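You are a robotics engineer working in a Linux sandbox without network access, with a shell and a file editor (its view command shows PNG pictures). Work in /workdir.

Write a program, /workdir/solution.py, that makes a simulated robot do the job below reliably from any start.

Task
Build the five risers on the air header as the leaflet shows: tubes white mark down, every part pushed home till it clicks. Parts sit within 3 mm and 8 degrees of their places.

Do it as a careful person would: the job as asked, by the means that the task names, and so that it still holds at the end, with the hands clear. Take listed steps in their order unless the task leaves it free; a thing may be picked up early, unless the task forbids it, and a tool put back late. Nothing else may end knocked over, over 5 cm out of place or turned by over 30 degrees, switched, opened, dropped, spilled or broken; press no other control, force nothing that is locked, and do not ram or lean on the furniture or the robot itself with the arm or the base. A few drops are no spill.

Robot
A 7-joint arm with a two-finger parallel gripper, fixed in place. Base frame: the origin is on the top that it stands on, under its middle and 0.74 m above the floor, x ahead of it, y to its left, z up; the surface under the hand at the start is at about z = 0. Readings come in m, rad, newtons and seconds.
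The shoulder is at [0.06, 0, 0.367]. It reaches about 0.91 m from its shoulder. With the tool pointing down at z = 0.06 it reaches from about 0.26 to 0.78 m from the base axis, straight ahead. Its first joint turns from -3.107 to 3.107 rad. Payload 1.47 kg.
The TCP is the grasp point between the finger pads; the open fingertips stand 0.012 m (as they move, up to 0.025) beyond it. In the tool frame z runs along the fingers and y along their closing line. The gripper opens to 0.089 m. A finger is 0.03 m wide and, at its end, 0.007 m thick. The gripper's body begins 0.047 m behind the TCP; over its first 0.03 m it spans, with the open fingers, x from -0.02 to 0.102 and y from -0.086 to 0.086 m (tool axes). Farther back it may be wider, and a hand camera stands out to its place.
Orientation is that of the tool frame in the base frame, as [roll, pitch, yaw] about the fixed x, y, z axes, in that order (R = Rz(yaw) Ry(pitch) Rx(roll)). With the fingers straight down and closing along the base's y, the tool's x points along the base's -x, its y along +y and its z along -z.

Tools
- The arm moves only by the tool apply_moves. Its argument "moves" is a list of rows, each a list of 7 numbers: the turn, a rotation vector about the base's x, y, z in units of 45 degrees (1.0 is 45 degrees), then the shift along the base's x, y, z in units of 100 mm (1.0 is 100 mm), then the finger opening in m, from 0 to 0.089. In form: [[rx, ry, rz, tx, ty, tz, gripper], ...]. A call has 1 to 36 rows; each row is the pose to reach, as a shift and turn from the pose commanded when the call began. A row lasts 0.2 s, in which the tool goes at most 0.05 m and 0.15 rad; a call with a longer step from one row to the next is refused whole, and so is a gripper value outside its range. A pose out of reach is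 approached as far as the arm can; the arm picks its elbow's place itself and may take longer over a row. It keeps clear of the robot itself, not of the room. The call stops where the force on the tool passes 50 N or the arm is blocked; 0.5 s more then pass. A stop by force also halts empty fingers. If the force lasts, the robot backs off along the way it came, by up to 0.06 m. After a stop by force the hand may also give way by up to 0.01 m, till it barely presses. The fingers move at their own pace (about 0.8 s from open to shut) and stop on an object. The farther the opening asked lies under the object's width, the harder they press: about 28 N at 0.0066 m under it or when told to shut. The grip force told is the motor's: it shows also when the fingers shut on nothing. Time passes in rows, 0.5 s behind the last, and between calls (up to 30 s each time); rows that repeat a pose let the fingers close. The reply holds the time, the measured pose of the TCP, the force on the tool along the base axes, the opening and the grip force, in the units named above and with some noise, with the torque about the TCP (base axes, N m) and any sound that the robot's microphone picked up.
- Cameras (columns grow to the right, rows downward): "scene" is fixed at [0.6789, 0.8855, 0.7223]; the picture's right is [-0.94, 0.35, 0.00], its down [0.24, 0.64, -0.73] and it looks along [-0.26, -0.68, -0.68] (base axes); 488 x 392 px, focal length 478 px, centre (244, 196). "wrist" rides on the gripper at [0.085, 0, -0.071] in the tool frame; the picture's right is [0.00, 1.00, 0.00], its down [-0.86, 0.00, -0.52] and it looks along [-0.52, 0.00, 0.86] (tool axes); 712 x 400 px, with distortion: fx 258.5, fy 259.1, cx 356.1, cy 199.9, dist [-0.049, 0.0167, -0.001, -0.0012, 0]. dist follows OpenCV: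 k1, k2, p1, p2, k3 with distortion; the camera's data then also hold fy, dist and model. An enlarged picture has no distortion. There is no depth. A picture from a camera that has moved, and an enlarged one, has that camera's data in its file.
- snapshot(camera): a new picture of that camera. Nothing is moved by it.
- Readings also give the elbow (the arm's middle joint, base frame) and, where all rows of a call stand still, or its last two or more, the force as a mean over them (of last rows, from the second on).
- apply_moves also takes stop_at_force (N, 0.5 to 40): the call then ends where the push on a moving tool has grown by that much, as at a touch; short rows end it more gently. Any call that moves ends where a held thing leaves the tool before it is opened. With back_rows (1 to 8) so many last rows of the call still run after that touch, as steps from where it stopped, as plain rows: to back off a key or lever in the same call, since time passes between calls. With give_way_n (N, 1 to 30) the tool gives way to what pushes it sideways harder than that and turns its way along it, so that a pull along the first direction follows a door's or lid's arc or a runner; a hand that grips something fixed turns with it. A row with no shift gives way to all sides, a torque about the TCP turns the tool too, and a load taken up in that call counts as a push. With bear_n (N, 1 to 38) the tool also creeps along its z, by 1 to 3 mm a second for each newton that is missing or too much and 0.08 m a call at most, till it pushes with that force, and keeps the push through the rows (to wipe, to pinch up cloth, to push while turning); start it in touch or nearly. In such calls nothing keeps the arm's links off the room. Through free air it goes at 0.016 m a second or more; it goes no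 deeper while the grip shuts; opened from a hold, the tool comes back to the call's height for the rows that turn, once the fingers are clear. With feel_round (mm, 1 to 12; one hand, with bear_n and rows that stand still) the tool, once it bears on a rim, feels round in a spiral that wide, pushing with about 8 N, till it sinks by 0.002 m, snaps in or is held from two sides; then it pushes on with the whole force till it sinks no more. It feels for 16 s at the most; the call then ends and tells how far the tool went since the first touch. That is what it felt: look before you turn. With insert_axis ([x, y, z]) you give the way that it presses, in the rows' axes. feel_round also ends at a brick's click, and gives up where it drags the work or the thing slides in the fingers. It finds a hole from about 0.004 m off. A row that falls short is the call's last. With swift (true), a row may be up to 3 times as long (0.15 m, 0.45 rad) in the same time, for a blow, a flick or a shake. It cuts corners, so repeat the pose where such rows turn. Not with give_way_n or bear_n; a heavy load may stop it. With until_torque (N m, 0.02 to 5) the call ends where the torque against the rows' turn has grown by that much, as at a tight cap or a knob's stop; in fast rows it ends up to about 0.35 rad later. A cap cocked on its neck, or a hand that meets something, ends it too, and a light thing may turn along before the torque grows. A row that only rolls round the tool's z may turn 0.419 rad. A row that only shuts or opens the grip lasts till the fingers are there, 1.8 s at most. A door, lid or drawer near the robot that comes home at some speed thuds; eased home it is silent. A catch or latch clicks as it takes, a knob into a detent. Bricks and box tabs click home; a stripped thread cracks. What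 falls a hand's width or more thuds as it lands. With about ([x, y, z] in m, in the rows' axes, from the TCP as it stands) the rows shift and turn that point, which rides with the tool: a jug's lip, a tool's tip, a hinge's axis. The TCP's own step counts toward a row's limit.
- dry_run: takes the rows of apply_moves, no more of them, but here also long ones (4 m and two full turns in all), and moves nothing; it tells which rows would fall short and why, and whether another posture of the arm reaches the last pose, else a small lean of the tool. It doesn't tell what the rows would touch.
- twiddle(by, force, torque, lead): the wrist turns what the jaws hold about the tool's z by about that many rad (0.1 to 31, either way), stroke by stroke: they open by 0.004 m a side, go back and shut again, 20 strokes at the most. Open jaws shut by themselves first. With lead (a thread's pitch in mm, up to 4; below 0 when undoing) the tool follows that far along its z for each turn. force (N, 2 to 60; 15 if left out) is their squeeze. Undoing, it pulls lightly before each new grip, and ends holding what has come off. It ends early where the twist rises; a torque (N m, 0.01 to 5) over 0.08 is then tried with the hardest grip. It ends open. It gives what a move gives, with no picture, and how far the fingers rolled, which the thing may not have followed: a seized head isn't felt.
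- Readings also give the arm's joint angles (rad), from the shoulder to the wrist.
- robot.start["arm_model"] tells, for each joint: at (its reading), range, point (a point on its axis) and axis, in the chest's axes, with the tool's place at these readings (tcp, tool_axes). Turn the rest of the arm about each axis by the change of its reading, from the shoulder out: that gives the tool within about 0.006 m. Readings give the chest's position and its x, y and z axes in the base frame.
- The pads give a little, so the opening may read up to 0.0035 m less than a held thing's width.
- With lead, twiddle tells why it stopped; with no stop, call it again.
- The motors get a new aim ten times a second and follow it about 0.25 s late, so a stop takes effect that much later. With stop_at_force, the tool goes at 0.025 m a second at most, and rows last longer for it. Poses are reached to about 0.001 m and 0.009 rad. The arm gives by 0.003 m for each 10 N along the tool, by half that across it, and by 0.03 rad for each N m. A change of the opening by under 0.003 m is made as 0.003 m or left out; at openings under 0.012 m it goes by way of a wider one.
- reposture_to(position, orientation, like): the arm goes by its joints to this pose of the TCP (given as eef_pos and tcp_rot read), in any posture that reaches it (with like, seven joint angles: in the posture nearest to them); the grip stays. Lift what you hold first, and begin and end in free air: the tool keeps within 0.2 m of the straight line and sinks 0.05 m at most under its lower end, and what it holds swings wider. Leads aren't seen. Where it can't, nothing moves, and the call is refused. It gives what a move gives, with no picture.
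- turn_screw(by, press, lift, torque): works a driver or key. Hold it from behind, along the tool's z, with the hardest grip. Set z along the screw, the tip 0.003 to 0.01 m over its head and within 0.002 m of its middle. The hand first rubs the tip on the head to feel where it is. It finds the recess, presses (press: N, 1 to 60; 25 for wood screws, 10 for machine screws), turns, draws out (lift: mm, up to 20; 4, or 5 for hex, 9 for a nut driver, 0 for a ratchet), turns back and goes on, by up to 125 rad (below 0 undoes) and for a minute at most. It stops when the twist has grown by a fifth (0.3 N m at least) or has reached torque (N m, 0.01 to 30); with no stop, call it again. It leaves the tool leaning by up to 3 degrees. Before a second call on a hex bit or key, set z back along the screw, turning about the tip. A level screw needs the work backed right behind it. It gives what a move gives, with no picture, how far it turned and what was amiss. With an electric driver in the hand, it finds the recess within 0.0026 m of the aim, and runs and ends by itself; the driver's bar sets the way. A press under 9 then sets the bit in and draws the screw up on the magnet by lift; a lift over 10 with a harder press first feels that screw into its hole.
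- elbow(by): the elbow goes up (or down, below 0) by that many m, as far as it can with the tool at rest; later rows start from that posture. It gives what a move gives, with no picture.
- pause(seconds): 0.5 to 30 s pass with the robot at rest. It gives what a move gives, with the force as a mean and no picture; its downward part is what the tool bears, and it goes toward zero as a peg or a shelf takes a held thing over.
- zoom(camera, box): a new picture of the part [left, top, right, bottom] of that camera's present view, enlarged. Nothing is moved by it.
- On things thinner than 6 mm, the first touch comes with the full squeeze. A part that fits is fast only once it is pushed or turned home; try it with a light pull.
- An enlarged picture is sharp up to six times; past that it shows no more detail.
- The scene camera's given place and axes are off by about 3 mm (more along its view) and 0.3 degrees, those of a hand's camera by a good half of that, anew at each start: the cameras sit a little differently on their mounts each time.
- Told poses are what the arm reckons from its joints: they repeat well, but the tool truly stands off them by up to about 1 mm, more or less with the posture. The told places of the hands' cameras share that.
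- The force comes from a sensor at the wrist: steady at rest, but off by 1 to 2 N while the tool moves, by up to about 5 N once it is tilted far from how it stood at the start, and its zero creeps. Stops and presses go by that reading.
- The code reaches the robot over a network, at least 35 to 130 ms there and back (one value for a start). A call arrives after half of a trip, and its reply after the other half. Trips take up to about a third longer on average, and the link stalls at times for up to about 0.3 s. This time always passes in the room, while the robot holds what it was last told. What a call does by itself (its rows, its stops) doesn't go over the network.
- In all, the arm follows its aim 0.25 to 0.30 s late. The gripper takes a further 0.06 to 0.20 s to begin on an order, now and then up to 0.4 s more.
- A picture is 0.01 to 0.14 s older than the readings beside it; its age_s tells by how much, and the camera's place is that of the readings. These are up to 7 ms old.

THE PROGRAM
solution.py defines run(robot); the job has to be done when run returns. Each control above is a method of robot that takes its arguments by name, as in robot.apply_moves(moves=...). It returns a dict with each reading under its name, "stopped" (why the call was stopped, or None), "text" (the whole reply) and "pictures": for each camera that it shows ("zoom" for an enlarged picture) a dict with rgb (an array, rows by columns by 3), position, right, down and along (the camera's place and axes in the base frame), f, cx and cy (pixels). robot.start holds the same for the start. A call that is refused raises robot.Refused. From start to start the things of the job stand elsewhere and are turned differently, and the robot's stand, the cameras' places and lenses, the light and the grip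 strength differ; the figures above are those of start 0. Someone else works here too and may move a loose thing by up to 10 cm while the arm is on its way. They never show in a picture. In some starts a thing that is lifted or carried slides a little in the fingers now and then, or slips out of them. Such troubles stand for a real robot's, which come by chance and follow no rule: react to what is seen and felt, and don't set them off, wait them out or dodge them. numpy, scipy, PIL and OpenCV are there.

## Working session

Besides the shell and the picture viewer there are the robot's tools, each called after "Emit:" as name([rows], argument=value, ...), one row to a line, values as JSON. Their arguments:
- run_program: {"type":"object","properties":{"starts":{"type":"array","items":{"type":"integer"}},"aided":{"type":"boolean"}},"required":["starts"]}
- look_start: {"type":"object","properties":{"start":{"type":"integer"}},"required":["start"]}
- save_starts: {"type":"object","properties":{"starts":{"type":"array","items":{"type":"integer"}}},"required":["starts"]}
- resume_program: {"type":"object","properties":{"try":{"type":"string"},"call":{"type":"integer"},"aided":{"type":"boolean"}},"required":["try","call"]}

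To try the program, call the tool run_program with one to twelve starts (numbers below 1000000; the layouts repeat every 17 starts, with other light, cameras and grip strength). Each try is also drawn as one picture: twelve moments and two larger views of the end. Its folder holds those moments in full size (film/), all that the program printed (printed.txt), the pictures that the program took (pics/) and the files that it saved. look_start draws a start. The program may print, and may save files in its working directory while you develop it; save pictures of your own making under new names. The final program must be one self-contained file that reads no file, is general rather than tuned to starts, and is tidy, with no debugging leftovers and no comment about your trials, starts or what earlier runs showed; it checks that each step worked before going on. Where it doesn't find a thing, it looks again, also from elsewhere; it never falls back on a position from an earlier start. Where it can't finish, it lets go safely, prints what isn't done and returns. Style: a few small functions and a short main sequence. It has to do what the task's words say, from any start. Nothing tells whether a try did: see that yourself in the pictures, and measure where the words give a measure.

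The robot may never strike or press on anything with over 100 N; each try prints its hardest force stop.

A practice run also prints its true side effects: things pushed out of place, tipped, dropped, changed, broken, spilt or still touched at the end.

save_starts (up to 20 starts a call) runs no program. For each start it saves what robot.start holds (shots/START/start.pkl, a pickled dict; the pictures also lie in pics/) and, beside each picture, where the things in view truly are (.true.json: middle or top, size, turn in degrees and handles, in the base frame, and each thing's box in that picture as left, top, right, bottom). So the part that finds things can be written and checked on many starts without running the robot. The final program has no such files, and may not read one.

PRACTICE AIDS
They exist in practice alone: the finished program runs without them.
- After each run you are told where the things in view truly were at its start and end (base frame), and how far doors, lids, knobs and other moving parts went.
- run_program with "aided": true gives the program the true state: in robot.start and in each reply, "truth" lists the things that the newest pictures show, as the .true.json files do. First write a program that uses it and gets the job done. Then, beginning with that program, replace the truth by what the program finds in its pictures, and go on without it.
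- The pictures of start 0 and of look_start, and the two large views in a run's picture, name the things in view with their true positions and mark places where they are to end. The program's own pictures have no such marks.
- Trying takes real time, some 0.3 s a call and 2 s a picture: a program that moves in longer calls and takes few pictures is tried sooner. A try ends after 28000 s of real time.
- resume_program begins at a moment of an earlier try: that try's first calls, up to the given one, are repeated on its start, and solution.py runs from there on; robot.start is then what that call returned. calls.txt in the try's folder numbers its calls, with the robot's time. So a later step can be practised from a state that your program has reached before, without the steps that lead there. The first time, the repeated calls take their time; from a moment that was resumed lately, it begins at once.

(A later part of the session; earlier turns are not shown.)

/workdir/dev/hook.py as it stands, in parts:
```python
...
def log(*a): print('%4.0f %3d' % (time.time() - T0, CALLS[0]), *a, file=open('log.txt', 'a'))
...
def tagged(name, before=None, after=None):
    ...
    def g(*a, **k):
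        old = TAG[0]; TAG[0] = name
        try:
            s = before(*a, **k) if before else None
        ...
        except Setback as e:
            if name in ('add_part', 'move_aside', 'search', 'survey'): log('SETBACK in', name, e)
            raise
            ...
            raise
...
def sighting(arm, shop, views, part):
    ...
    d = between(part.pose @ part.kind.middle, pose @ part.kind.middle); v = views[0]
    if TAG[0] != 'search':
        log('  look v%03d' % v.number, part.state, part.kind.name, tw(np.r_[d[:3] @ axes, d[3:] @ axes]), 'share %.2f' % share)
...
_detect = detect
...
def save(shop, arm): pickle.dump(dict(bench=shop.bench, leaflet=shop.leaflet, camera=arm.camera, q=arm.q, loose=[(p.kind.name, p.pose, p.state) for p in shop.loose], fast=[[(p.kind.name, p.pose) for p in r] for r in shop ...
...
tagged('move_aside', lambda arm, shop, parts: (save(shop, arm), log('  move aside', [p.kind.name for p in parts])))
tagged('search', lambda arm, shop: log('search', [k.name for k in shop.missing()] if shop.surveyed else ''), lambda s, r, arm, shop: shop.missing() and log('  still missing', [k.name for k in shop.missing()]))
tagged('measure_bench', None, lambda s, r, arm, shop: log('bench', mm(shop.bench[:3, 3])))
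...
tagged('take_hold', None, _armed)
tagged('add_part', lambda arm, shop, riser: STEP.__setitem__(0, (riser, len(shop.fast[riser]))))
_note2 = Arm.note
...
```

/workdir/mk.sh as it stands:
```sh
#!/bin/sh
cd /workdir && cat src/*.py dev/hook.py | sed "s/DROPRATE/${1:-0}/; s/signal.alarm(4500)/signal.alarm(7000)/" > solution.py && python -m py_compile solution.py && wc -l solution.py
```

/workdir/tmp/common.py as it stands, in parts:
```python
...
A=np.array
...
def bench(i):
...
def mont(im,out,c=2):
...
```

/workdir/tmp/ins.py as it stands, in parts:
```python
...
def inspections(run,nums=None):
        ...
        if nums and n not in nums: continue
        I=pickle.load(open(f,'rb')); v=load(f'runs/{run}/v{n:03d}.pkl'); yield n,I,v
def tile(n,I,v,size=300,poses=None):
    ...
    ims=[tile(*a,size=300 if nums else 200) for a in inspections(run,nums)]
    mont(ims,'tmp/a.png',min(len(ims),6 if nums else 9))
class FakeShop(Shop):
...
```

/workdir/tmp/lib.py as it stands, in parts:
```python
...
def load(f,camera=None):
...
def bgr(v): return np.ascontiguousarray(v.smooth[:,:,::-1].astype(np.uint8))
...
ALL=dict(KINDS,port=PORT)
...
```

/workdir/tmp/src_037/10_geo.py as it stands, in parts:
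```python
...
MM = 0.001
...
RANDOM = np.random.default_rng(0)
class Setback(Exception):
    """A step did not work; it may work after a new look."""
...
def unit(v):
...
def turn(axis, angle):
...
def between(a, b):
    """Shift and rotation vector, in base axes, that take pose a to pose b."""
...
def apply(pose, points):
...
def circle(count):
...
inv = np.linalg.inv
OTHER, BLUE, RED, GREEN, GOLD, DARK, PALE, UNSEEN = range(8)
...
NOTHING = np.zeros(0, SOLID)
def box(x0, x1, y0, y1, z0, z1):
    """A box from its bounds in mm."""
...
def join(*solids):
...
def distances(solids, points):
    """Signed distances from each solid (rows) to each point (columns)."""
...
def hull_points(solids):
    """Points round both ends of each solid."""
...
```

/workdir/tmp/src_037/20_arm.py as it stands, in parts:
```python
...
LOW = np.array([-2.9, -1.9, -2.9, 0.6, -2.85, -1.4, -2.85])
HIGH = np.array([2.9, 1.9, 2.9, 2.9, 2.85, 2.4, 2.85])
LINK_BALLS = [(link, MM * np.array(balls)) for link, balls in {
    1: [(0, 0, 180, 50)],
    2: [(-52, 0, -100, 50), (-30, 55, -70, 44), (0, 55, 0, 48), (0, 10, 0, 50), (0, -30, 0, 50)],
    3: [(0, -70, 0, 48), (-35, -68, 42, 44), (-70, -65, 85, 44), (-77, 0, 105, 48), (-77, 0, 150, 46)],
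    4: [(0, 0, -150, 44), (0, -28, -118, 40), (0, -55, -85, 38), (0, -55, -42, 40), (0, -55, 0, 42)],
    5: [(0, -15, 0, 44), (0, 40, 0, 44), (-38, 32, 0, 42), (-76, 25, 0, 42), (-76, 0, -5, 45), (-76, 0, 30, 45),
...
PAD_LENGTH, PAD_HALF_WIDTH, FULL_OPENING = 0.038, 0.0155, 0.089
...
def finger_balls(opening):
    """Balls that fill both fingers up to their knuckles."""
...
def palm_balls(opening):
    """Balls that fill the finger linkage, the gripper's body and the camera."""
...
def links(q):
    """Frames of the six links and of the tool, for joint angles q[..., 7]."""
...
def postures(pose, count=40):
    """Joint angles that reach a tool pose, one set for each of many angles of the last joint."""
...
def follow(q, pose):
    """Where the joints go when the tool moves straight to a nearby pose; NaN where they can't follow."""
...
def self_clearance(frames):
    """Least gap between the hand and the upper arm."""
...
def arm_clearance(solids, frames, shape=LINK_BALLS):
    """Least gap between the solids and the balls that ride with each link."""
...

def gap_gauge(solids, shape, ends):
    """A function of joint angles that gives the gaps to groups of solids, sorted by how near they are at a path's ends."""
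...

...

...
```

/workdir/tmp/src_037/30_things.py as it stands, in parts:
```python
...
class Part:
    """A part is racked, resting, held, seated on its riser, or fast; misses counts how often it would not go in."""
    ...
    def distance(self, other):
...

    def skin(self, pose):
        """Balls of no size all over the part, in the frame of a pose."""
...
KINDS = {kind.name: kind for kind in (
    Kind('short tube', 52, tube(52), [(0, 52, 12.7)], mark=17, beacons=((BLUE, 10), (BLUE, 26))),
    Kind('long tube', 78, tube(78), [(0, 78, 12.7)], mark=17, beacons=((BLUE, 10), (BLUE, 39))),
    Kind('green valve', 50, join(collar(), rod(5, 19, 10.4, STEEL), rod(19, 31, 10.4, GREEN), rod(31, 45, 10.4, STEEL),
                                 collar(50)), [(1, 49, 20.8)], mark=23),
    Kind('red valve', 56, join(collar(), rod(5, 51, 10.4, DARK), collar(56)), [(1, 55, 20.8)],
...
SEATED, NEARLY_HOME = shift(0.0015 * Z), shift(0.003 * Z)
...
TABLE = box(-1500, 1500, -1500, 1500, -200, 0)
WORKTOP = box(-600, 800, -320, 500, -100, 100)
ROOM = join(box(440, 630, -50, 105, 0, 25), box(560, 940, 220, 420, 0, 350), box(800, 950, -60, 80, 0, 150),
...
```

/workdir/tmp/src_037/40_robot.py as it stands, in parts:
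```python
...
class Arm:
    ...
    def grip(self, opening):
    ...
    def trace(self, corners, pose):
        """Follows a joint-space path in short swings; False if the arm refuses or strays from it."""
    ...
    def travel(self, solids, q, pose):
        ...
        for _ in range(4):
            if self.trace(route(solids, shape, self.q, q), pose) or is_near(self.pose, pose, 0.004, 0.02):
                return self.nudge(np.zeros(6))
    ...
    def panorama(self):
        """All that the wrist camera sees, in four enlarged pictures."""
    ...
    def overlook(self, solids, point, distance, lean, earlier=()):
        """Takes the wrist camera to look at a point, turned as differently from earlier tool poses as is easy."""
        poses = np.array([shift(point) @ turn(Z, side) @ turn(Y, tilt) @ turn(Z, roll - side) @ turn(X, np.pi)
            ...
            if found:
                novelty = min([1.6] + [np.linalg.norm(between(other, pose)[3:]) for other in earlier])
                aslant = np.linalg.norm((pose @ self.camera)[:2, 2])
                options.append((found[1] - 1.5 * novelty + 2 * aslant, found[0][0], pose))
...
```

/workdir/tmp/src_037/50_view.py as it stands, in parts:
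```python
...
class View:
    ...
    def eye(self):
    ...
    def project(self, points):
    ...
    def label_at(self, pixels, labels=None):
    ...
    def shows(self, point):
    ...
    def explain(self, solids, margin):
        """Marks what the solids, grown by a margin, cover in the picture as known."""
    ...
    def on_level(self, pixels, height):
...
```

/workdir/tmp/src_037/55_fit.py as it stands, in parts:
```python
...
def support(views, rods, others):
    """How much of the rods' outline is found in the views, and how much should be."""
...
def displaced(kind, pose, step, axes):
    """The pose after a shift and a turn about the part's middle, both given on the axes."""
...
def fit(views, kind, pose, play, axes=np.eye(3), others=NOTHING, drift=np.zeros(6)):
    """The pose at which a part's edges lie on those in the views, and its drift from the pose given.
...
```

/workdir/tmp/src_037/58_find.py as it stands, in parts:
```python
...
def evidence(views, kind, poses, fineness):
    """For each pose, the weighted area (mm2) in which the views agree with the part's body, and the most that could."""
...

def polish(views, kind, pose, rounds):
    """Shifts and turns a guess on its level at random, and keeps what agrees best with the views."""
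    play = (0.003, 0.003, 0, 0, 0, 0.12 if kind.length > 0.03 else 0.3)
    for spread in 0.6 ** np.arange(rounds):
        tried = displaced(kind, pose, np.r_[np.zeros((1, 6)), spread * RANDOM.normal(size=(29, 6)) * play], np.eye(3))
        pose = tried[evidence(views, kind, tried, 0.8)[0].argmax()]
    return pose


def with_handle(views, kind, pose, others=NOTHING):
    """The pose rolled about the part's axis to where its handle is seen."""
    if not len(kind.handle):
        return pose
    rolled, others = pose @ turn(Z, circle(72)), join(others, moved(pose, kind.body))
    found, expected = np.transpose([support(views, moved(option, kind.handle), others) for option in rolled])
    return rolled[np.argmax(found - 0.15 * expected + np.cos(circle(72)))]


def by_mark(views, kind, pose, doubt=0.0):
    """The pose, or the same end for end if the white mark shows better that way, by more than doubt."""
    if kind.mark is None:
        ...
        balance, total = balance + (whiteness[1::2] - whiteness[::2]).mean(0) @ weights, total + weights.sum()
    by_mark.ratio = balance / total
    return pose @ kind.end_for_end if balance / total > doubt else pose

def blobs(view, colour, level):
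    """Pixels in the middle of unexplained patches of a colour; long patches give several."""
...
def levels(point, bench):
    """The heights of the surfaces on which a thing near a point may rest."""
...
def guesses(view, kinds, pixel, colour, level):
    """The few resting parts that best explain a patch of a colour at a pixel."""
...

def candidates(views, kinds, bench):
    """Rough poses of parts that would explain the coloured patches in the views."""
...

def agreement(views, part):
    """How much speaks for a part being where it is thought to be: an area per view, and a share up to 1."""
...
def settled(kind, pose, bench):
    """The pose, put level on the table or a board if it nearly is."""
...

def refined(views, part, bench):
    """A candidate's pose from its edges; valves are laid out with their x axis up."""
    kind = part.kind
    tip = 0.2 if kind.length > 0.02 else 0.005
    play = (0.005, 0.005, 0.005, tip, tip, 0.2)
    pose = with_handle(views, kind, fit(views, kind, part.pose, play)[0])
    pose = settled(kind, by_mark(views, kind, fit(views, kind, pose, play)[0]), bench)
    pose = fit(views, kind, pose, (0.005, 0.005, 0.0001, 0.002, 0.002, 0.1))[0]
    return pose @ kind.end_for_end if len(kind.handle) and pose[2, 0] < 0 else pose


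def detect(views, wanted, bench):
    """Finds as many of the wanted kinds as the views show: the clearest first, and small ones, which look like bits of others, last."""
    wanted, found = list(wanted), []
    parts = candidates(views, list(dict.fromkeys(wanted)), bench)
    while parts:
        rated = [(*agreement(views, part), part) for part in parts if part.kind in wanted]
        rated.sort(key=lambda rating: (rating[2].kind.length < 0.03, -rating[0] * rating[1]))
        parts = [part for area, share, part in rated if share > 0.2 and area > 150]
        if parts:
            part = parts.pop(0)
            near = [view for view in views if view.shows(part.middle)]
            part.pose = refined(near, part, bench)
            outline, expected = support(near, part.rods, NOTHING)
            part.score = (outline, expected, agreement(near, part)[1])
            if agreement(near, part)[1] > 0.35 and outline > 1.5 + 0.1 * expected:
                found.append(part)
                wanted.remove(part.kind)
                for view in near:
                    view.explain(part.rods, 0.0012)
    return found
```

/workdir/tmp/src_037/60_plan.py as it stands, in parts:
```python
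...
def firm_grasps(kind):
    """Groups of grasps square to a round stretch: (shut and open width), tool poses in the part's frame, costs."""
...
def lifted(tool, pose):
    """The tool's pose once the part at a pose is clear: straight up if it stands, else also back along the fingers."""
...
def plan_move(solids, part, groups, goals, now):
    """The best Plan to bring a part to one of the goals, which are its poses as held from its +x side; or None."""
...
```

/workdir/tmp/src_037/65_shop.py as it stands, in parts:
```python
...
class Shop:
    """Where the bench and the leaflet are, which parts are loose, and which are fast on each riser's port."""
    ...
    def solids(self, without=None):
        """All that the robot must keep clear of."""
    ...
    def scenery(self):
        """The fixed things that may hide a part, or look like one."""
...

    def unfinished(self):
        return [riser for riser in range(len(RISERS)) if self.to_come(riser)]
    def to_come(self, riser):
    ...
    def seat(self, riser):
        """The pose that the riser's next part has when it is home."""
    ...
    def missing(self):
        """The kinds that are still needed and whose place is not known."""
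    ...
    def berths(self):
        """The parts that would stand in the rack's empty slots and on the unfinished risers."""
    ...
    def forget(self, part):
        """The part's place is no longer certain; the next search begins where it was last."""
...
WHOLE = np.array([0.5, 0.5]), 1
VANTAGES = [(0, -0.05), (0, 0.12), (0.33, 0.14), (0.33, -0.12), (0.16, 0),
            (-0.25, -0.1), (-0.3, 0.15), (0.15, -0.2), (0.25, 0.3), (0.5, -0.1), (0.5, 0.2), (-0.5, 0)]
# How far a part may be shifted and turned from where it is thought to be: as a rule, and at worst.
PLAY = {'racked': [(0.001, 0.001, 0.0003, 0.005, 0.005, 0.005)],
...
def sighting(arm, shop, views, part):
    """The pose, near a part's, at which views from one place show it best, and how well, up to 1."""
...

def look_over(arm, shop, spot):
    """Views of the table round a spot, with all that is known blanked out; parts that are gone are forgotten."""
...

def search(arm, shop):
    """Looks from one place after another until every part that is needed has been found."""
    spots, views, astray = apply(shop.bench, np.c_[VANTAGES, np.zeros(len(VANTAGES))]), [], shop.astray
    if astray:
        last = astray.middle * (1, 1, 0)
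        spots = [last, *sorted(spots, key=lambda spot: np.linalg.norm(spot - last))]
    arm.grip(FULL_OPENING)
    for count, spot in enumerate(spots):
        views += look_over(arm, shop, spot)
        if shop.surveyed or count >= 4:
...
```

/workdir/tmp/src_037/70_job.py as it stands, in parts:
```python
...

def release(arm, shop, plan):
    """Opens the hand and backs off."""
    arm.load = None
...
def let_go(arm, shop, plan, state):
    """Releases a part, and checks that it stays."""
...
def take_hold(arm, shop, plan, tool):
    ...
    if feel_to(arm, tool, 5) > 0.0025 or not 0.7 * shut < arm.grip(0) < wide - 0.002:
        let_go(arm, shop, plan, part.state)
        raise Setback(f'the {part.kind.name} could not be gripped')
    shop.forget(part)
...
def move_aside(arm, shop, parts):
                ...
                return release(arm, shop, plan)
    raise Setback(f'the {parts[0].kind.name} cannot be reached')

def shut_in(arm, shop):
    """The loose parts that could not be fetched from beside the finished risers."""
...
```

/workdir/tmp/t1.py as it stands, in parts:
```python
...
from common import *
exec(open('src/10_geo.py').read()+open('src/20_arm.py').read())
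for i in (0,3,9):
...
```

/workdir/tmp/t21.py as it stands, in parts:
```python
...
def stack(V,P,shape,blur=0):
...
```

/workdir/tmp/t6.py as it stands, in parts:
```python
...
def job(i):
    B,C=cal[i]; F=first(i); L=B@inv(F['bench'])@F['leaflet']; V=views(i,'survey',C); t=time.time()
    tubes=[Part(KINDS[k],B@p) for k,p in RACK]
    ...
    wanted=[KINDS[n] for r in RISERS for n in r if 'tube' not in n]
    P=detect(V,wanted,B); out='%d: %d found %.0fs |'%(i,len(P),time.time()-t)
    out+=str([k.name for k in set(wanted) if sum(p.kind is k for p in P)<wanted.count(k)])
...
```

```bash
cd /workdir && export OMP_NUM_THREADS=1 OPENBLAS_NUM_THREADS=1 && cat > tmp/spot.py <<'E'
from lib import *
def searches(run):
    "groups of 4 panorama views, by number"
    out=[]
    for f in sorted(glob.glob(f'runs/{run}/v*.pkl')):
        if pickle.load(open(f,'rb'))['tag']=='search': out.append(int(f[-7:-4]))
    return out
def crop(run,nums,pt,half=.09,size=360):
    V=[load(f'runs/{run}/v{n:03d}.pkl') for n in nums]; pt=A(pt)*MM; im=np.zeros((size,size,3),np.uint8); v=V[0]
    d=unit(pt-v.eye); r=unit(np.cross(v.pose[:3,1],d)); u=np.cross(d,r); g=np.linspace(-half,half,size)
    P=pt+g[None,:,None]*r+g[:,None,None]*u
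    for v in V:
        px=v.project(P).astype(np.float32); m=v.label_at(px)!=UNSEEN; im[m]=cv2.remap(bgr(v),px,None,cv2.INTER_LINEAR)[m]
    cv2.putText(im,'%s v%d'%(run[-2:],nums[0]),(2,14),0,.5,(255,255,255),1); return im
E
cat > tmp/t30.py <<'E'
from spot import *
import re
ims=[]
for run in ('037_start40','037_start47','037_start52','037_start62'):
    S=searches(run); last=39; L=open(f'runs/{run}/log.txt').read().split('\n'); pend=None
    for l in L:
        m=re.search(r'(look|sight) v(\d+)',l)
        if m: last=int(m.group(2))
        m=re.search(r'DROP \(practice\) (.*?) \[(.*?)\]',l) or re.search(r' (carry) t=\d+ \[(.*?)\].*left the tool',l)
        if m:
            p=[float(x) for x in m.group(2).split()]; n=min(s for s in S if s>last); last=n+3
            im=crop(run,range(n,n+4),[p[0],p[1],20],.11,300); cv2.putText(im,'%s z%.0f'%(m.group(1),p[2]),(2,292),0,.5,(255,255,255),1); ims.append(im)
mont(ims,'tmp/a.png',6)
E
python tmp/t30.py
```

```text
(no output)
```

View /workdir/tmp/a.png

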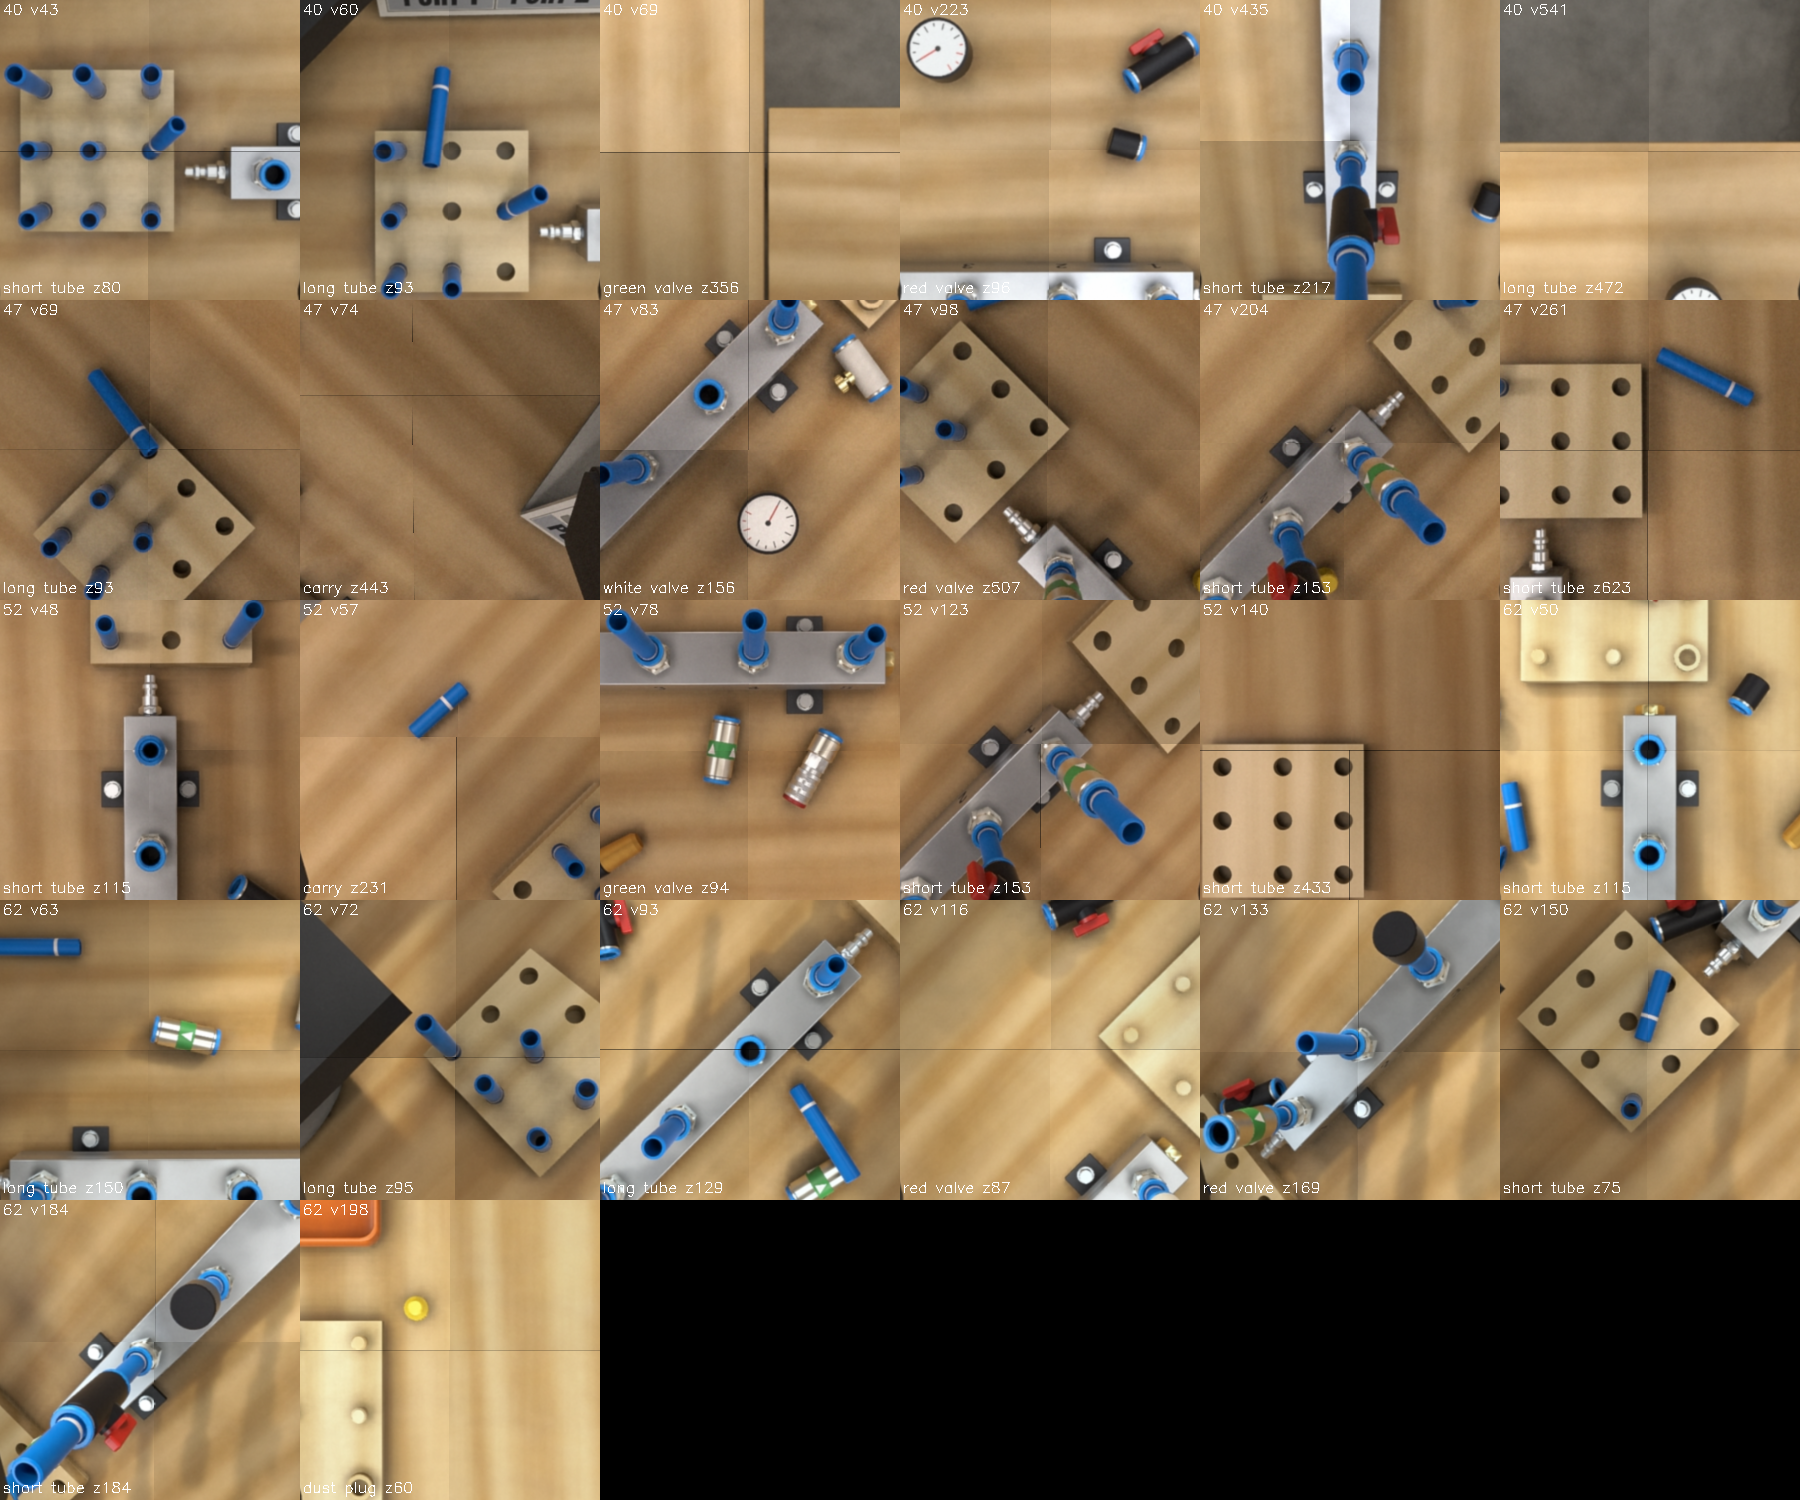

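```bash
cd /workdir && export OMP_NUM_THREADS=1 OPENBLAS_NUM_THREADS=1 && n=$(grep -n "found dust plug \[569" runs/037_start62/log.txt | cut -d: -f1); sed -n "$((n)),$((n+22))p" runs/037_start62/log.txt | cut -c1-200; python tmp/ins.py 037_start62 202 203 208 209 216 217 221 222 223 228 229 230 231
```

```text
1845 1292   found dust plug [569  -4  10] t0
1845 1292 == P2 dust plug
1846 1292   go for dust plug at [568.9  -4.3   9.5] b0 sk0 t0 r0 cost 2.8 jaws [17.5 27.5]
1851 1298   look v227 resting dust plug [-2.9  2.5 -0.1][-0. -0.  0.] share 0.70
1852 1299     take_hold t=2001 [565.4  -1.7  95. ] F [0.9, -1.2, 0.5] T [0.15, 0.12, 0.01] o 0.0277 
1854 1300     take_hold t=2004 [566.3  -2.1  33.9] F [1.0, -1.3, 0.8] T [0.17, 0.13, 0.0] o 0.0277 
1855 1301     take_hold t=2005 [567.3  -2.6  36.2] F [0.82, -1.51, 3.49] T [0.16, 0.11, 0.01] o 0.0112 
1857 1302     let_go t=2006 [567.1  -2.6  36.2] F [0.93, -1.37, 0.79] T [0.18, 0.16, 0.0] o 0.0281 
1858 1303     let_go t=2010 [566.4  -1.8  94.5] F [1.1, -1.4, 1.1] T [0.17, 0.15, -0.01] o 0.0281 
1859 1304   look v228 resting dust plug [ 0.  -0.1 -0. ][ 0. -0.  0.] share 0.70
1859 1304 SETBACK in add_part the dust plug could not be gripped
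1859 1304 SETBACK in add_part the dust plug could not be gripped
1859 1304 == P2 dust plug
1860 1304   go for dust plug at [566.1  -1.9   9.5] b0 sk0 t0 r0 cost 2.3 jaws [17.5 27.5]
1865 1311   look v229 resting dust plug [ 6.   0.4 -0.1][ 0.   0.1 -0. ] share 0.69
1866 1312     take_hold t=2019 [571.6  -1.3  94.2] F [0.8, -1.1, 0.7] T [0.13, 0.11, 0.01] o 0.0281 
1868 1313     take_hold t=2022 [572.9  -1.9  35.3] F [1.2, -1.3, 1.0] T [0.16, 0.16, 0.0] o 0.0281 
1869 1314     take_hold t=2023 [573.3  -1.8  36.4] F [1.14, -1.1, 2.52] T [0.18, 0.14, 0.01] o 0.0112 
1870 1315     let_go t=2024 [572.5  -2.   34.8] F [1.36, -1.05, 1.55] T [0.13, 0.17, -0.01] o 0.0277 
1872 1316     let_go t=2027 [572.5  -1.6  95. ] F [1.0, -1.2, 0.5] T [0.15, 0.14, 0.0] o 0.0277 
1872 1317   look v230 resting dust plug [ 0.3 -0.4 -0. ][-0.  0. -0.] share 0.69
1872 1317 SETBACK in add_part the dust plug could not be gripped
1872 1317 SETBACK in add_part the dust plug could not be gripped
```

View /workdir/tmp/a.png

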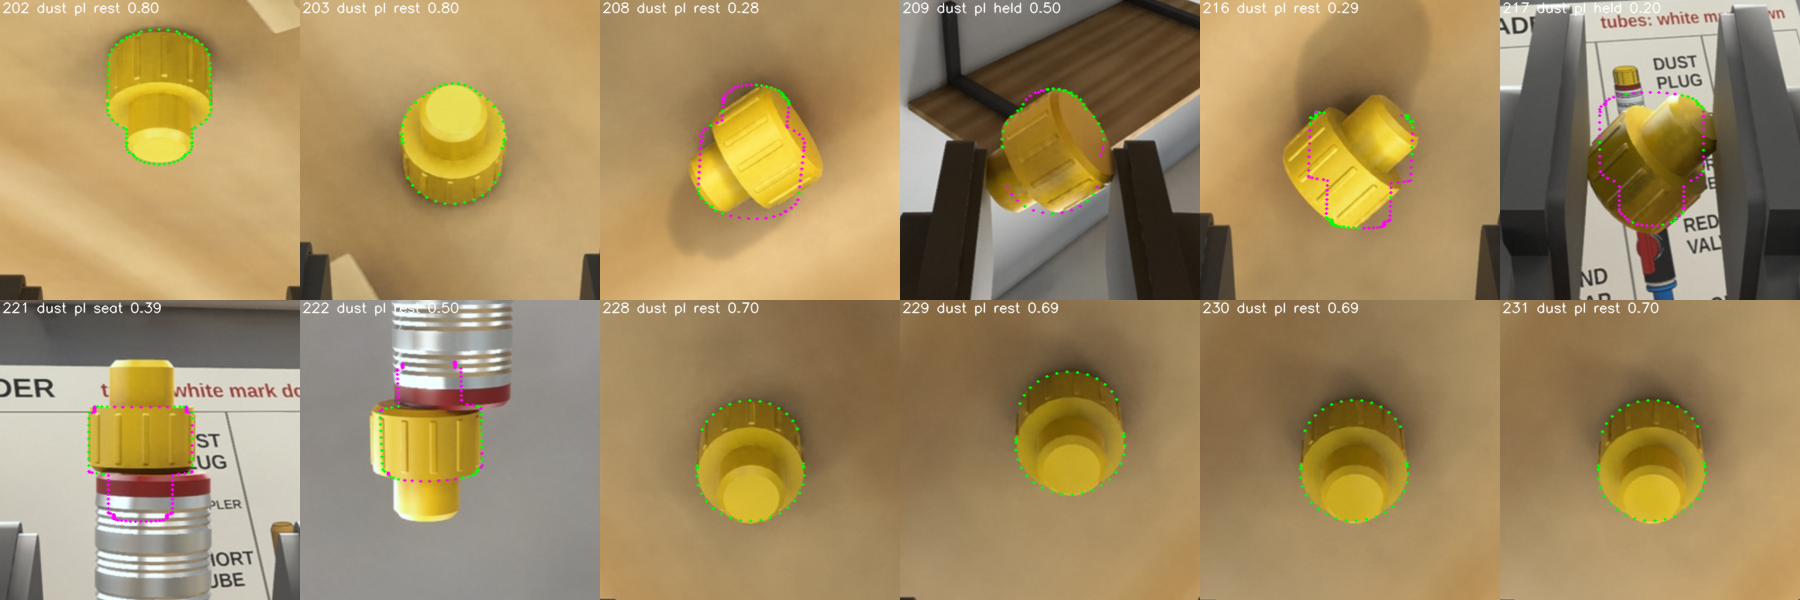

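```bash
cd /workdir && export OMP_NUM_THREADS=1 OPENBLAS_NUM_THREADS=1 && python - <<'E'
def sub(f,a,b):
    s=open(f).read(); assert s.count(a)==1,(f,a,s.count(a)); open(f,'w').write(s.replace(a,b))
s=open('src/20_arm.py').read()
i=s.index('def gap_gauge'); 
s=s[:i]+'''class Passage:
    """The room for the arm, as balls that ride with its links, on its way between two postures."""

    def __init__(self, solids, shape, start, goal):
        self.shape, self.ends = shape, np.array([start, goal])
        nearest = np.min([(distances(solids, apply(links(q)[link], balls[:, :3])) - balls[:, 3]).min(1)
                          for q in self.ends for link, balls in shape], 0)
        ranks = np.digitize(nearest, (-0.004, 0.002, 0.01, 0.025))
        self.groups = [solids[ranks == rank] for rank in set(ranks)]
        self.least = np.minimum(self.gaps(self.ends) - 0.001, 0.7 * self.gaps(self.ends))

    def gaps(self, q):
        """The gaps to the arm itself and to the solids, which are grouped by how near they are at the ends."""
        frames = links(q)
        return np.stack([self_clearance(frames)] + [arm_clearance(group, frames, self.shape) for group in self.groups], -1)

    def free_part(self, a, b):
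        """The farthest point towards b that can be reached from a; a gap that is narrow at an end must widen from there."""
        q = np.linspace(a, b, 2 + int(np.linalg.norm(b - a) / 0.035))
        from_ends = np.linalg.norm(q[:, None] - self.ends, axis=-1, keepdims=True)
        needed = np.minimum(0.02, (self.least + from_ends * np.maximum(0.02, -5 * self.least)).min(1))
        for i in range(0, len(q), 24):
            blocked = np.flatnonzero((self.gaps(q[i:i + 24]) < needed[i:i + 24]).any(1))
            if len(blocked):
                return q[max(0, i + blocked[0] - 3)]
        return b

    def is_free(self, *corners):
        return all(np.array_equal(self.free_part(a, b), b) for a, b in zip(corners, corners[1:]))

    def grow(self, tree, target):
        branch = min(tree, key=lambda nodes: np.linalg.norm(nodes[-1] - target))
        tree.append(branch + [self.free_part(branch[-1], target)])
        return tree[-1][-1]

    def route(self):
        """Corners of a free joint-space path: straight if possible, else from two random trees."""
        start, goal = self.ends
        if self.is_free(start, goal):
            return [start, goal]
        trees = [[start]], [[goal]]
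        for attempt in range(500):
            near = start + RANDOM.random() * (goal - start) + RANDOM.normal(size=7) * min(1, 0.25 + 0.01 * attempt)
            near[1] *= RANDOM.uniform(0.3, 1)
            reached = self.grow(trees[attempt % 2], np.clip(near, LOW, HIGH))
            if np.array_equal(self.grow(trees[1 - attempt % 2], reached), reached):
                nodes, path, i = trees[0][-1] + trees[1][-1][-2::-1], [start], 0
                while i < len(nodes) - 1:
                    i = next(k for k in range(len(nodes) - 1, i, -1) if k == i + 1 or self.is_free(nodes[i], nodes[k]))
                    path.append(nodes[i])
                return path
        raise Setback('no free way for the arm')

    def low_route(self):
        """A route, bent bit by bit so that the hand stays low and near the straight line: what falls then stays near."""
        corners, (first, last) = self.route(), links(self.ends)[6][:, :2, 3]
        path = [q for a, b in zip(corners, corners[1:])
                for q in np.linspace(a, b, 2 + int(np.linalg.norm(b - a) / 0.6))[:-1]] + corners[-1:]

        def cost(a, b):
            hand = links(np.linspace(a, b, 7)[1::2])[6][..., :3, 3]
            share = np.clip((hand[..., :2] - first) @ unit(last - first), 0, np.linalg.norm(last - first))
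            aside = np.linalg.norm(hand[..., :2] - first - share[..., None] * unit(last - first), axis=-1)
            length = np.linalg.norm(b - a, axis=-1)
            return length * (0.12 * length + (np.maximum(0.09, hand[..., 2]) + np.maximum(0.04, aside)).mean(0))

        for spread, i in itertools.product(np.linspace(0.12, 0.04, 14), range(1, len(path) - 1)):
            before, after = path[i - 1], path[i + 1]
            tried = np.clip(path[i] + spread * RANDOM.normal(size=(150, 7)) * RANDOM.random((150, 1)), LOW, HIGH)
            tried[0] = path[i]
            costs = cost(before, tried) + cost(tried, after)
            tried = tried[np.argsort(costs)[:min(20, (costs < costs[0] - 0.0005).sum())]]
            roomy = tried[self.gaps(tried).min(1) > 0.02][:2] if len(tried) else []
            path[i] = next((q for q in roomy if self.is_free(before, q, after)), path[i])
        return path
'''
open('src/20_arm.py','w').write(s+'\n\n')
sub('src/40_robot.py','''            if self.trace(route(solids, shape, self.q, q), pose) or is_near''','''            passage = Passage(solids, shape, self.q, q)
            if self.trace(passage.low_route() if self.load else passage.route(), pose) or is_near''')
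E
cat > tmp/t31.py <<'E'
from lib import *
def restore(f):
    S=pickle.load(open(f,'rb')); shop=Shop(S['bench'],S['bench']); shop.leaflet=S['leaflet']; shop.surveyed=True
    shop.loose=[Part(KINDS[n],p,s) for n,p,s in S['loose']]; shop.fast=[[Part(ALL[n],p,'fast') for n,p in r] for r in S['fast']]
    return shop,S['q']
def stats(path,shop):
    q=np.concatenate([np.linspace(a,b,2+int(np.linalg.norm(b-a)/.05)) for a,b in zip(path,path[1:])]); P=links(q)[6][:,:3,3]
    return P[:,2].mean(),P[:,2].max()-max(P[0,2],P[-1,2]),np.linalg.norm(np.diff(P,axis=0),axis=1).sum()/np.linalg.norm(P[-1]-P[0]),np.abs(np.diff(q,axis=0)).max(1).sum(),P[:,2].max()
def job(f):
    shop,q=restore(f)
    if not shop.unfinished(): return
    r=min(shop.unfinished(),key=lambda r:shop.seat(r)[2,3]+shop.to_come(r)[0].length); kind=shop.to_come(r)[0]; seat=shop.seat(r)
    parts=sorted([p for p in shop.loose if p.kind is kind],key=Part(kind,seat).distance)
    if not parts: return
    part=parts[0]; t=time.time(); plan=plan_move(shop.solids(part),part,firm_grasps(kind),NEARLY_HOME@seat@turn(Z,circle(24)),q); tp=time.time()-t
    if not plan: return
    tool=part.pose@plan.grasp; q0=plan.pick_q
    for p in (tool,lifted(tool,part.pose)): q0=follow(q0,p)[0]
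    o=plan.jaws[0]; shape=LINK_BALLS+[(6,finger_balls(o)),(6,palm_balls(o)+(0,0,0,.003)),(6,part.skin(tool))]
    P=Passage(shop.solids(part),shape,q0,plan.place_q); a=stats(P.route(),shop); t=time.time(); path=P.low_route(); t=time.time()-t
    return (*a,*stats(path,shop),len(path),t,tp,plan.cost),f,kind.name
if __name__=='__main__':
    from multiprocessing import Pool
    F=sorted(glob.glob('runs/03[457]_*/s[0-9]*.pkl'))[::int(sys.argv[1])]
    with Pool(2) as pool: R=[r for r in pool.map(job,F,1) if r]
    M=A([r[0] for r in R]); np.set_printoptions(precision=2,suppress=True,linewidth=200)
    print(len(R),'meanz over stretch joint maxz | same low | n t tplan cost'); print(M.mean(0)); print(np.percentile(M,90,axis=0)); print(M.max(0))
    for r in sorted(R,key=lambda r:-r[0][6])[:5]: print(A(r[0]),r[1][5:],r[2])
E
time python tmp/t31.py 4
```

```text
62 meanz over stretch joint maxz | same low | n t tplan cost
[0.21 0.1  2.56 1.84 0.31 0.14 0.   1.44 1.69 0.2  6.1  0.55 1.22 3.17]
[0.31 0.29 4.74 3.   0.48 0.17 0.01 2.03 2.92 0.31 9.   1.05 2.12 5.16]
[ 0.33  0.44  8.72  4.13  0.6   0.32  0.04  2.93  4.13  0.32 11.    1.68  2.82  7.33]
[0.18 0.07 1.78 2.24 0.28 0.16 0.04 2.79 2.25 0.25 7.   0.62 0.49 4.97] 035_start20/s367.pkl red valve
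[0.19 0.12 2.37 3.73 0.27 0.13 0.03 1.73 2.94 0.18 9.   1.46 2.12 6.63] 035_start22/s407.pkl red valve
[0.26 0.26 2.02 1.71 0.41 0.12 0.03 1.25 1.69 0.18 6.   0.46 2.82 1.78] 035_start23/s115.pkl short tube
[0.23 0.15 3.   2.31 0.37 0.16 0.02 1.81 2.31 0.24 7.   0.88 0.91 4.53] 034_start4/s443.pkl red valve
[0.12 0.04 3.4  2.53 0.2  0.14 0.02 2.38 2.21 0.17 9.   1.36 1.05 5.61] 035_start17/s449.pkl red valve
real	1m1.621s
user	1m23.081s
sys	0m13.637s
```

```bash
cd /workdir && export OMP_NUM_THREADS=1 OPENBLAS_NUM_THREADS=1 && python - <<'E'
def sub(f,a,b):
    s=open(f).read(); assert s.count(a)==1,(f,a,s.count(a)); open(f,'w').write(s.replace(a,b))
def cut(f,a,b,new):
    s=open(f).read(); i=s.index(a); j=s.index(b,i) if b else len(s); open(f,'w').write(s[:i]+new+s[j:])
R='src/40_robot.py'
sub(R,"passage = Passage(solids, shape, self.q, q)","passage = Passage(join(solids, CLUTTER), shape, self.q, q)")
sub('src/30_things.py',"WORKTOP =","CLUTTER = box(-1500, 1500, -1500, 1500, -200, 25)\nWORKTOP =")
sub(R,'''look at a point, turned as differently from earlier tool poses as is easy."""''','''look at a point, in as different a way from earlier tool poses as is easy."""''')
sub(R,'''                novelty = min([1.6] + [np.linalg.norm(between(other, pose)[3:]) for other in earlier])
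''','''                steps = [between(other @ self.camera, pose @ self.camera) for other in earlier]
                novelty = min([min(1.6, np.linalg.norm(step[3:])) + 8 * np.linalg.norm(step[:3]) for step in steps], default=0)
''')
F='src/58_find.py'
cut(F,'def polish','def with_handle','''def polish(views, kind, pose, rounds):
    """Shifts and turns a guess on its level at random, and keeps what agrees best with the views."""
    play = (0.003, 0.003, 0, 0, 0, 0.12 if kind.length > 0.03 else 0.3)
    for spread in 0.6 ** np.arange(rounds):
        tried = displaced(kind, pose, np.r_[np.zeros((1, 6)), spread * RANDOM.normal(size=(29, 6)) * play], np.eye(3))
        pose = tried[evidence(views, kind, tried, 0.8)[0].argmax()]
    return pose


def propped(views, kind, pose, floor):
    """The same search at any height over the floor and at any slant, for a part that leans on something."""
    for spread in 0.7 ** np.arange(8):
        steps = spread * RANDOM.normal(size=(120, 6)) * (0.005, 0.005, 0.01, 0.4, 0.4, 0.2)
        tried = displaced(kind, pose, np.r_[np.zeros((1, 6)), steps], np.eye(3))
        tried[:, 2, 3] += np.maximum(0, floor - apply(tried, hull_points(kind.body).reshape(-1, 3))[..., 2].min(1))
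        pose = tried[evidence(views, kind, tried, 0.8)[0].argmax()]
    return pose


''')
cut(F,'def candidates','def agreement','''def candidates(views, kinds, bench, fallen):
    """Rough poses of parts that would explain the coloured patches in the views; parts that have fallen may be propped up."""
    parts = []
    for view, colour in itertools.product(views, sorted({colour for kind in kinds for colour, _ in kind.beacons})):
        for guess in [guess for pixel in blobs(view, colour, bench[2, 3] + 0.015)
                      for level in levels(view.on_level(pixel, bench[2, 3] + 0.02), bench)
                      for guess in guesses(view, kinds, pixel, colour, level)]:
            near = [other for other in views if other.shows(guess.middle)]
            if not any(guess.is_like(part, 0.004) for part in parts):
                guess.pose = polish(near, guess.kind, guess.pose, 1)
                if fallen and agreement([view], guess)[1] > 0.2:
                    parts.append(Part(guess.kind, propped(near, guess.kind, guess.pose, bench[2, 3]), 'propped'))
                if agreement(near, guess)[1] > -0.1:
                    guess.pose = polish(near, guess.kind, guess.pose, 3)
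                    parts.append(guess)
    return parts


''')
cut(F,'def refined',None,'''def refined(views, part, bench):
    """A candidate fitted to its edges, and the share of its outline that is found; valves are laid out with their x axis up."""
    kind = part.kind
    tip = 0.2 if kind.length > 0.02 or part.state == 'propped' else 0.005
    play = (0.005, 0.005, 0.005, tip, tip, 0.2)
    pose = with_handle(views, kind, fit(views, kind, part.pose, play)[0])
    pose = settled(kind, by_mark(views, kind, fit(views, kind, pose, play)[0]), bench)
    pose = fit(views, kind, pose, (0.005, 0.005, 0.0001, 0.002, 0.002, 0.1))[0]
    fitted = Part(kind, pose @ kind.end_for_end if len(kind.handle) and pose[2, 0] < 0 else pose)
    found, expected = support(views, fitted.rods, NOTHING)
    return fitted, (found - 1.5) / (expected + 1e-6) - 0.04 * (part.state == 'propped')


def best_rival(views, parts, bench):
    """Of the first candidate and a few that claim the same spot in other poses, the one whose outline fits best."""
    rivals = []
    for part in parts:
        if (len(rivals) < 5 and part.kind is parts[0].kind and part.distance(parts[0]) < 0.012
                and not any(part.is_like(rival, 0.003) and part.state == rival.state for rival in rivals)):
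            rivals.append(part)
    return max((refined(views, rival, bench) for rival in rivals), key=lambda option: option[1] + agreement(views, option[0])[1])


def detect(views, wanted, bench, fallen):
    """Finds as many of the wanted kinds as the views show: the clearest first, and small ones, which look like bits of others, last."""
    wanted, found = list(wanted), []
    parts = candidates(views, list(dict.fromkeys(wanted)), bench, fallen)
    while parts:
        rated = [(*agreement(views, part), part) for part in parts if part.kind in wanted]
        rated.sort(key=lambda rating: (rating[2].kind.length < 0.03, -rating[0] * rating[1]))
        parts = [part for area, share, part in rated if share > 0.2 and area > 150]
        if parts:
            near = [view for view in views if view.shows(parts[0].middle)]
            part, outline = best_rival(near, parts, bench)
            parts = [other for other in parts[1:] if not other.is_like(parts[0], 0.003)]
            if agreement(near, part)[1] > 0.35 and outline > 0.1:
                found.append(part)
                wanted.remove(part.kind)
                for view in near:
                    view.explain(part.rods, 0.0012)
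    return found


''')
sub('src/30_things.py','''    def skin(self''','''    def is_like(self, other, within):
        return self.kind is other.kind and self.distance(other) < within and self.pose[:3, 2] @ other.pose[:3, 2] > 0.95

    def skin(self''')
sub('src/55_fit.py' if 0 else F,"    by_mark.ratio = balance / total\n","")
S='src/65_shop.py'
cut(S,'def look_over',None,'''def look_over(arm, shop, spot, lean=0.0, earlier=()):
    """Views of the table round a spot; parts that are gone are forgotten, and parts found in a berth are noted."""
    try:
        arm.overlook(shop.solids(), spot, 0.33 - 0.1 * lean, lean, earlier)
    except Setback:
        return []
    views = arm.panorama()
    for part in shop.loose + shop.berths():
        near, known = [view for view in views if view.shows(part.middle)], part in shop.loose
        aslant = unit(views[0].eye - part.middle)[2] < 0.94
        if near and (known or aslant and part.kind in shop.missing()):
            pose, share = sighting(arm, shop, near, part)
            if known and share < 0.08 and agreement(near, part)[1] < -0.2:
                shop.loose.remove(part)
            elif not known and share > 0.35:
                shop.loose.append(Part(part.kind, pose, part.state))
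    return views


def pick_out(shop, views):
    """Notes the missing parts that the views show; a valve that has hardly moved keeps its way round."""
    for view in views:
        view.explain(join(shop.scenery(), *[part.rods for part in shop.parts()]), 0.0025)
    for part in detect(views, shop.missing(), shop.bench, shop.surveyed):
        astray = shop.astray
        if astray and len(part.kind.handle) and part.distance(astray) < 0.03 and part.pose[:3, 2] @ astray.pose[:3, 2] < 0:
            part.pose = part.pose @ part.kind.end_for_end
        shop.loose.append(part)


def search(arm, shop):
    """Looks at one spot after another, from three sides, until every part that is needed has been found."""
    spots = shop.vantages()
    if shop.astray:
        last = shop.astray.middle * (1, 1, 0)
        spots = [last, *sorted(spots, key=lambda spot: np.linalg.norm(spot - last))]
    arm.grip(FULL_OPENING)
    for spot in spots:
        views, stands = [], []
        for lean in (0, 0.55, 0.55):
            if shop.missing():
                views += look_over(arm, shop, spot, lean, stands)
                stands.append(arm.pose)
        pick_out(shop, views)
    shop.astray = None


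''')
cut(S,'VANTAGES =','# How far','')
sub(S,'''    def unfinished(self):''','''    def vantages(self):
        """Spots of the table to look at; the first five cover the places where the parts are laid out."""
        return apply(self.bench, np.array([(x, y, 0) for x, y in VANTAGES]))

    def unfinished(self):''')
sub('src/30_things.py',"WORKTOP =",'''VANTAGES = [(0, -0.05), (0, 0.12), (0.33, 0.14), (0.33, -0.12), (0.16, 0),
            (-0.25, -0.1), (-0.3, 0.15), (0.15, -0.2), (0.25, 0.3), (0.5, -0.1), (0.5, 0.2), (-0.5, 0)]
WORKTOP =''')
J='src/70_job.py'
sub(J,'''    search(arm, shop)
    for _ in range(6):
        parts = shut_in(arm, shop)
        if not parts:
            break
        attempt(move_aside, arm, shop, parts)
        if shop.astray:
            attempt(search, arm, shop)
''','''    pick_out(shop, [view for spot in shop.vantages()[:5] for view in look_over(arm, shop, spot)])
    shop.surveyed = True
    for _ in range(6):
        if shop.missing():
            attempt(search, arm, shop)
        parts = shut_in(arm, shop)
        if not parts:
            break
        attempt(move_aside, arm, shop, parts)
''')
sub(J,'''        let_go(arm, shop, plan, part.state)
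        raise Setback(f'the {part.kind.name} could not be gripped')''','''        release(arm, shop, plan)
        raise Setback(f'the {part.kind.name} could not be gripped')''')
sub(J,'''    raise Setback(f'the {parts[0].kind.name} cannot be reached')''','''    shop.forget(parts[0])
    raise Setback(f'the {parts[0].kind.name} cannot be reached')''')
sub('dev/hook.py','''def detect(views, wanted, bench):
    found = _detect(views, wanted, bench)
''','''def detect(views, wanted, bench, fallen):
    t = time.time(); found = _detect(views, wanted, bench, fallen)
    if views and wanted: log('  detect v%03d-v%03d' % (views[0].number, views[-1].number), [k.name for k in wanted][:3], '%.0f s' % (time.time() - t))
''')
sub('dev/hook.py',"    if TAG[0] != 'search':","    if TAG[0] not in ('search', 'survey'):")
sub('dev/hook.py',"('add_part', 'move_aside', 'search', 'survey')","('add_part', 'search', 'survey')")
sub('dev/hook.py',"tagged('add_part', lambda arm, shop, riser: STEP.__setitem__(0, (riser, len(shop.fast[riser]))))","tagged('fetch', lambda arm, shop, riser: STEP.__setitem__(0, (riser, len(shop.fast[riser]))))")
sub('dev/hook.py',"tagged('search', lambda arm, shop: log('search', [k.name for k in shop.missing()] if shop.surveyed else ''),","tagged('search', lambda arm, shop: (save(shop, arm), log('search', [k.name for k in shop.missing()] if shop.surveyed else '')),")
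s=open('tmp/t6.py').read()
s=s.replace("L=B@inv(F['bench'])@F['leaflet']","L=B@pickle.load(open('tmp/leaf.pkl','rb'))[i]").replace('detect(V,wanted,B)','detect(V,wanted,B,False)')
s='\n'.join(l for l in s.split('\n') if 'p.score' not in l and 'by_mark.ratio' not in l); open('tmp/t6.py','w').write(s)
E
tail -4 tmp/t6.py; time python tmp/t6.py
```

```text
    with Pool(2) as pool: R=pool.map(job,S,1)
    for r in R: print(r[0])
    mont([im for r in R[:9] for im in r[1]],'tmp/a.png',11)
    if len(R)>9: mont([im for r in R[9:] for im in r[1]],'tmp/b.png',11); pickle.dump([r[2] for r in R],open('tmp/parts.pkl','wb'))
0: 11 found 25s |[] roll -6 roll 21 roll -10
1: 11 found 15s |[] roll -6 roll 18 roll -16
2: 11 found 10s |[] roll 19 roll -17 roll -9
3: 11 found 11s |[] roll -5 roll -8 roll -9
4: 11 found 16s |[] roll 18 roll 13 roll -3
5: 11 found 10s |[] roll 17 roll 19 roll -14
6: 11 found 22s |[] roll 19 roll -5 roll -12
7: 11 found 13s |[] dust  0.93 e7 t180/0 z17; roll -6 roll -5 roll -10
8: 11 found 9s |[] roll -2 roll 16 roll -10
9: 11 found 13s |[] roll -3 roll 19 roll -10
10: 11 found 17s |[] roll 6 roll -7 roll -13
11: 11 found 11s |[] dust  0.87 e7 t180/0 z27; roll -4 roll 5 roll -10
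12: 11 found 18s |[] dust  0.89 e10 t180/0 z20; roll -7 roll -8 roll -10
13: 11 found 26s |[] roll -6 roll -9 roll -41
14: 11 found 18s |[] coupl 0.65 e3 t100/94 z14; dust  0.91 e10 t180/0 z20; dust  0.52 e8 t180/0 z18; roll -14 roll 19 roll -11
15: 11 found 19s |[] roll -5 roll -6 roll -10
16: 11 found 11s |[] roll -7 roll 5 roll -10
real	2m20.915s
user	3m54.276s
sys	0m1.242s
```

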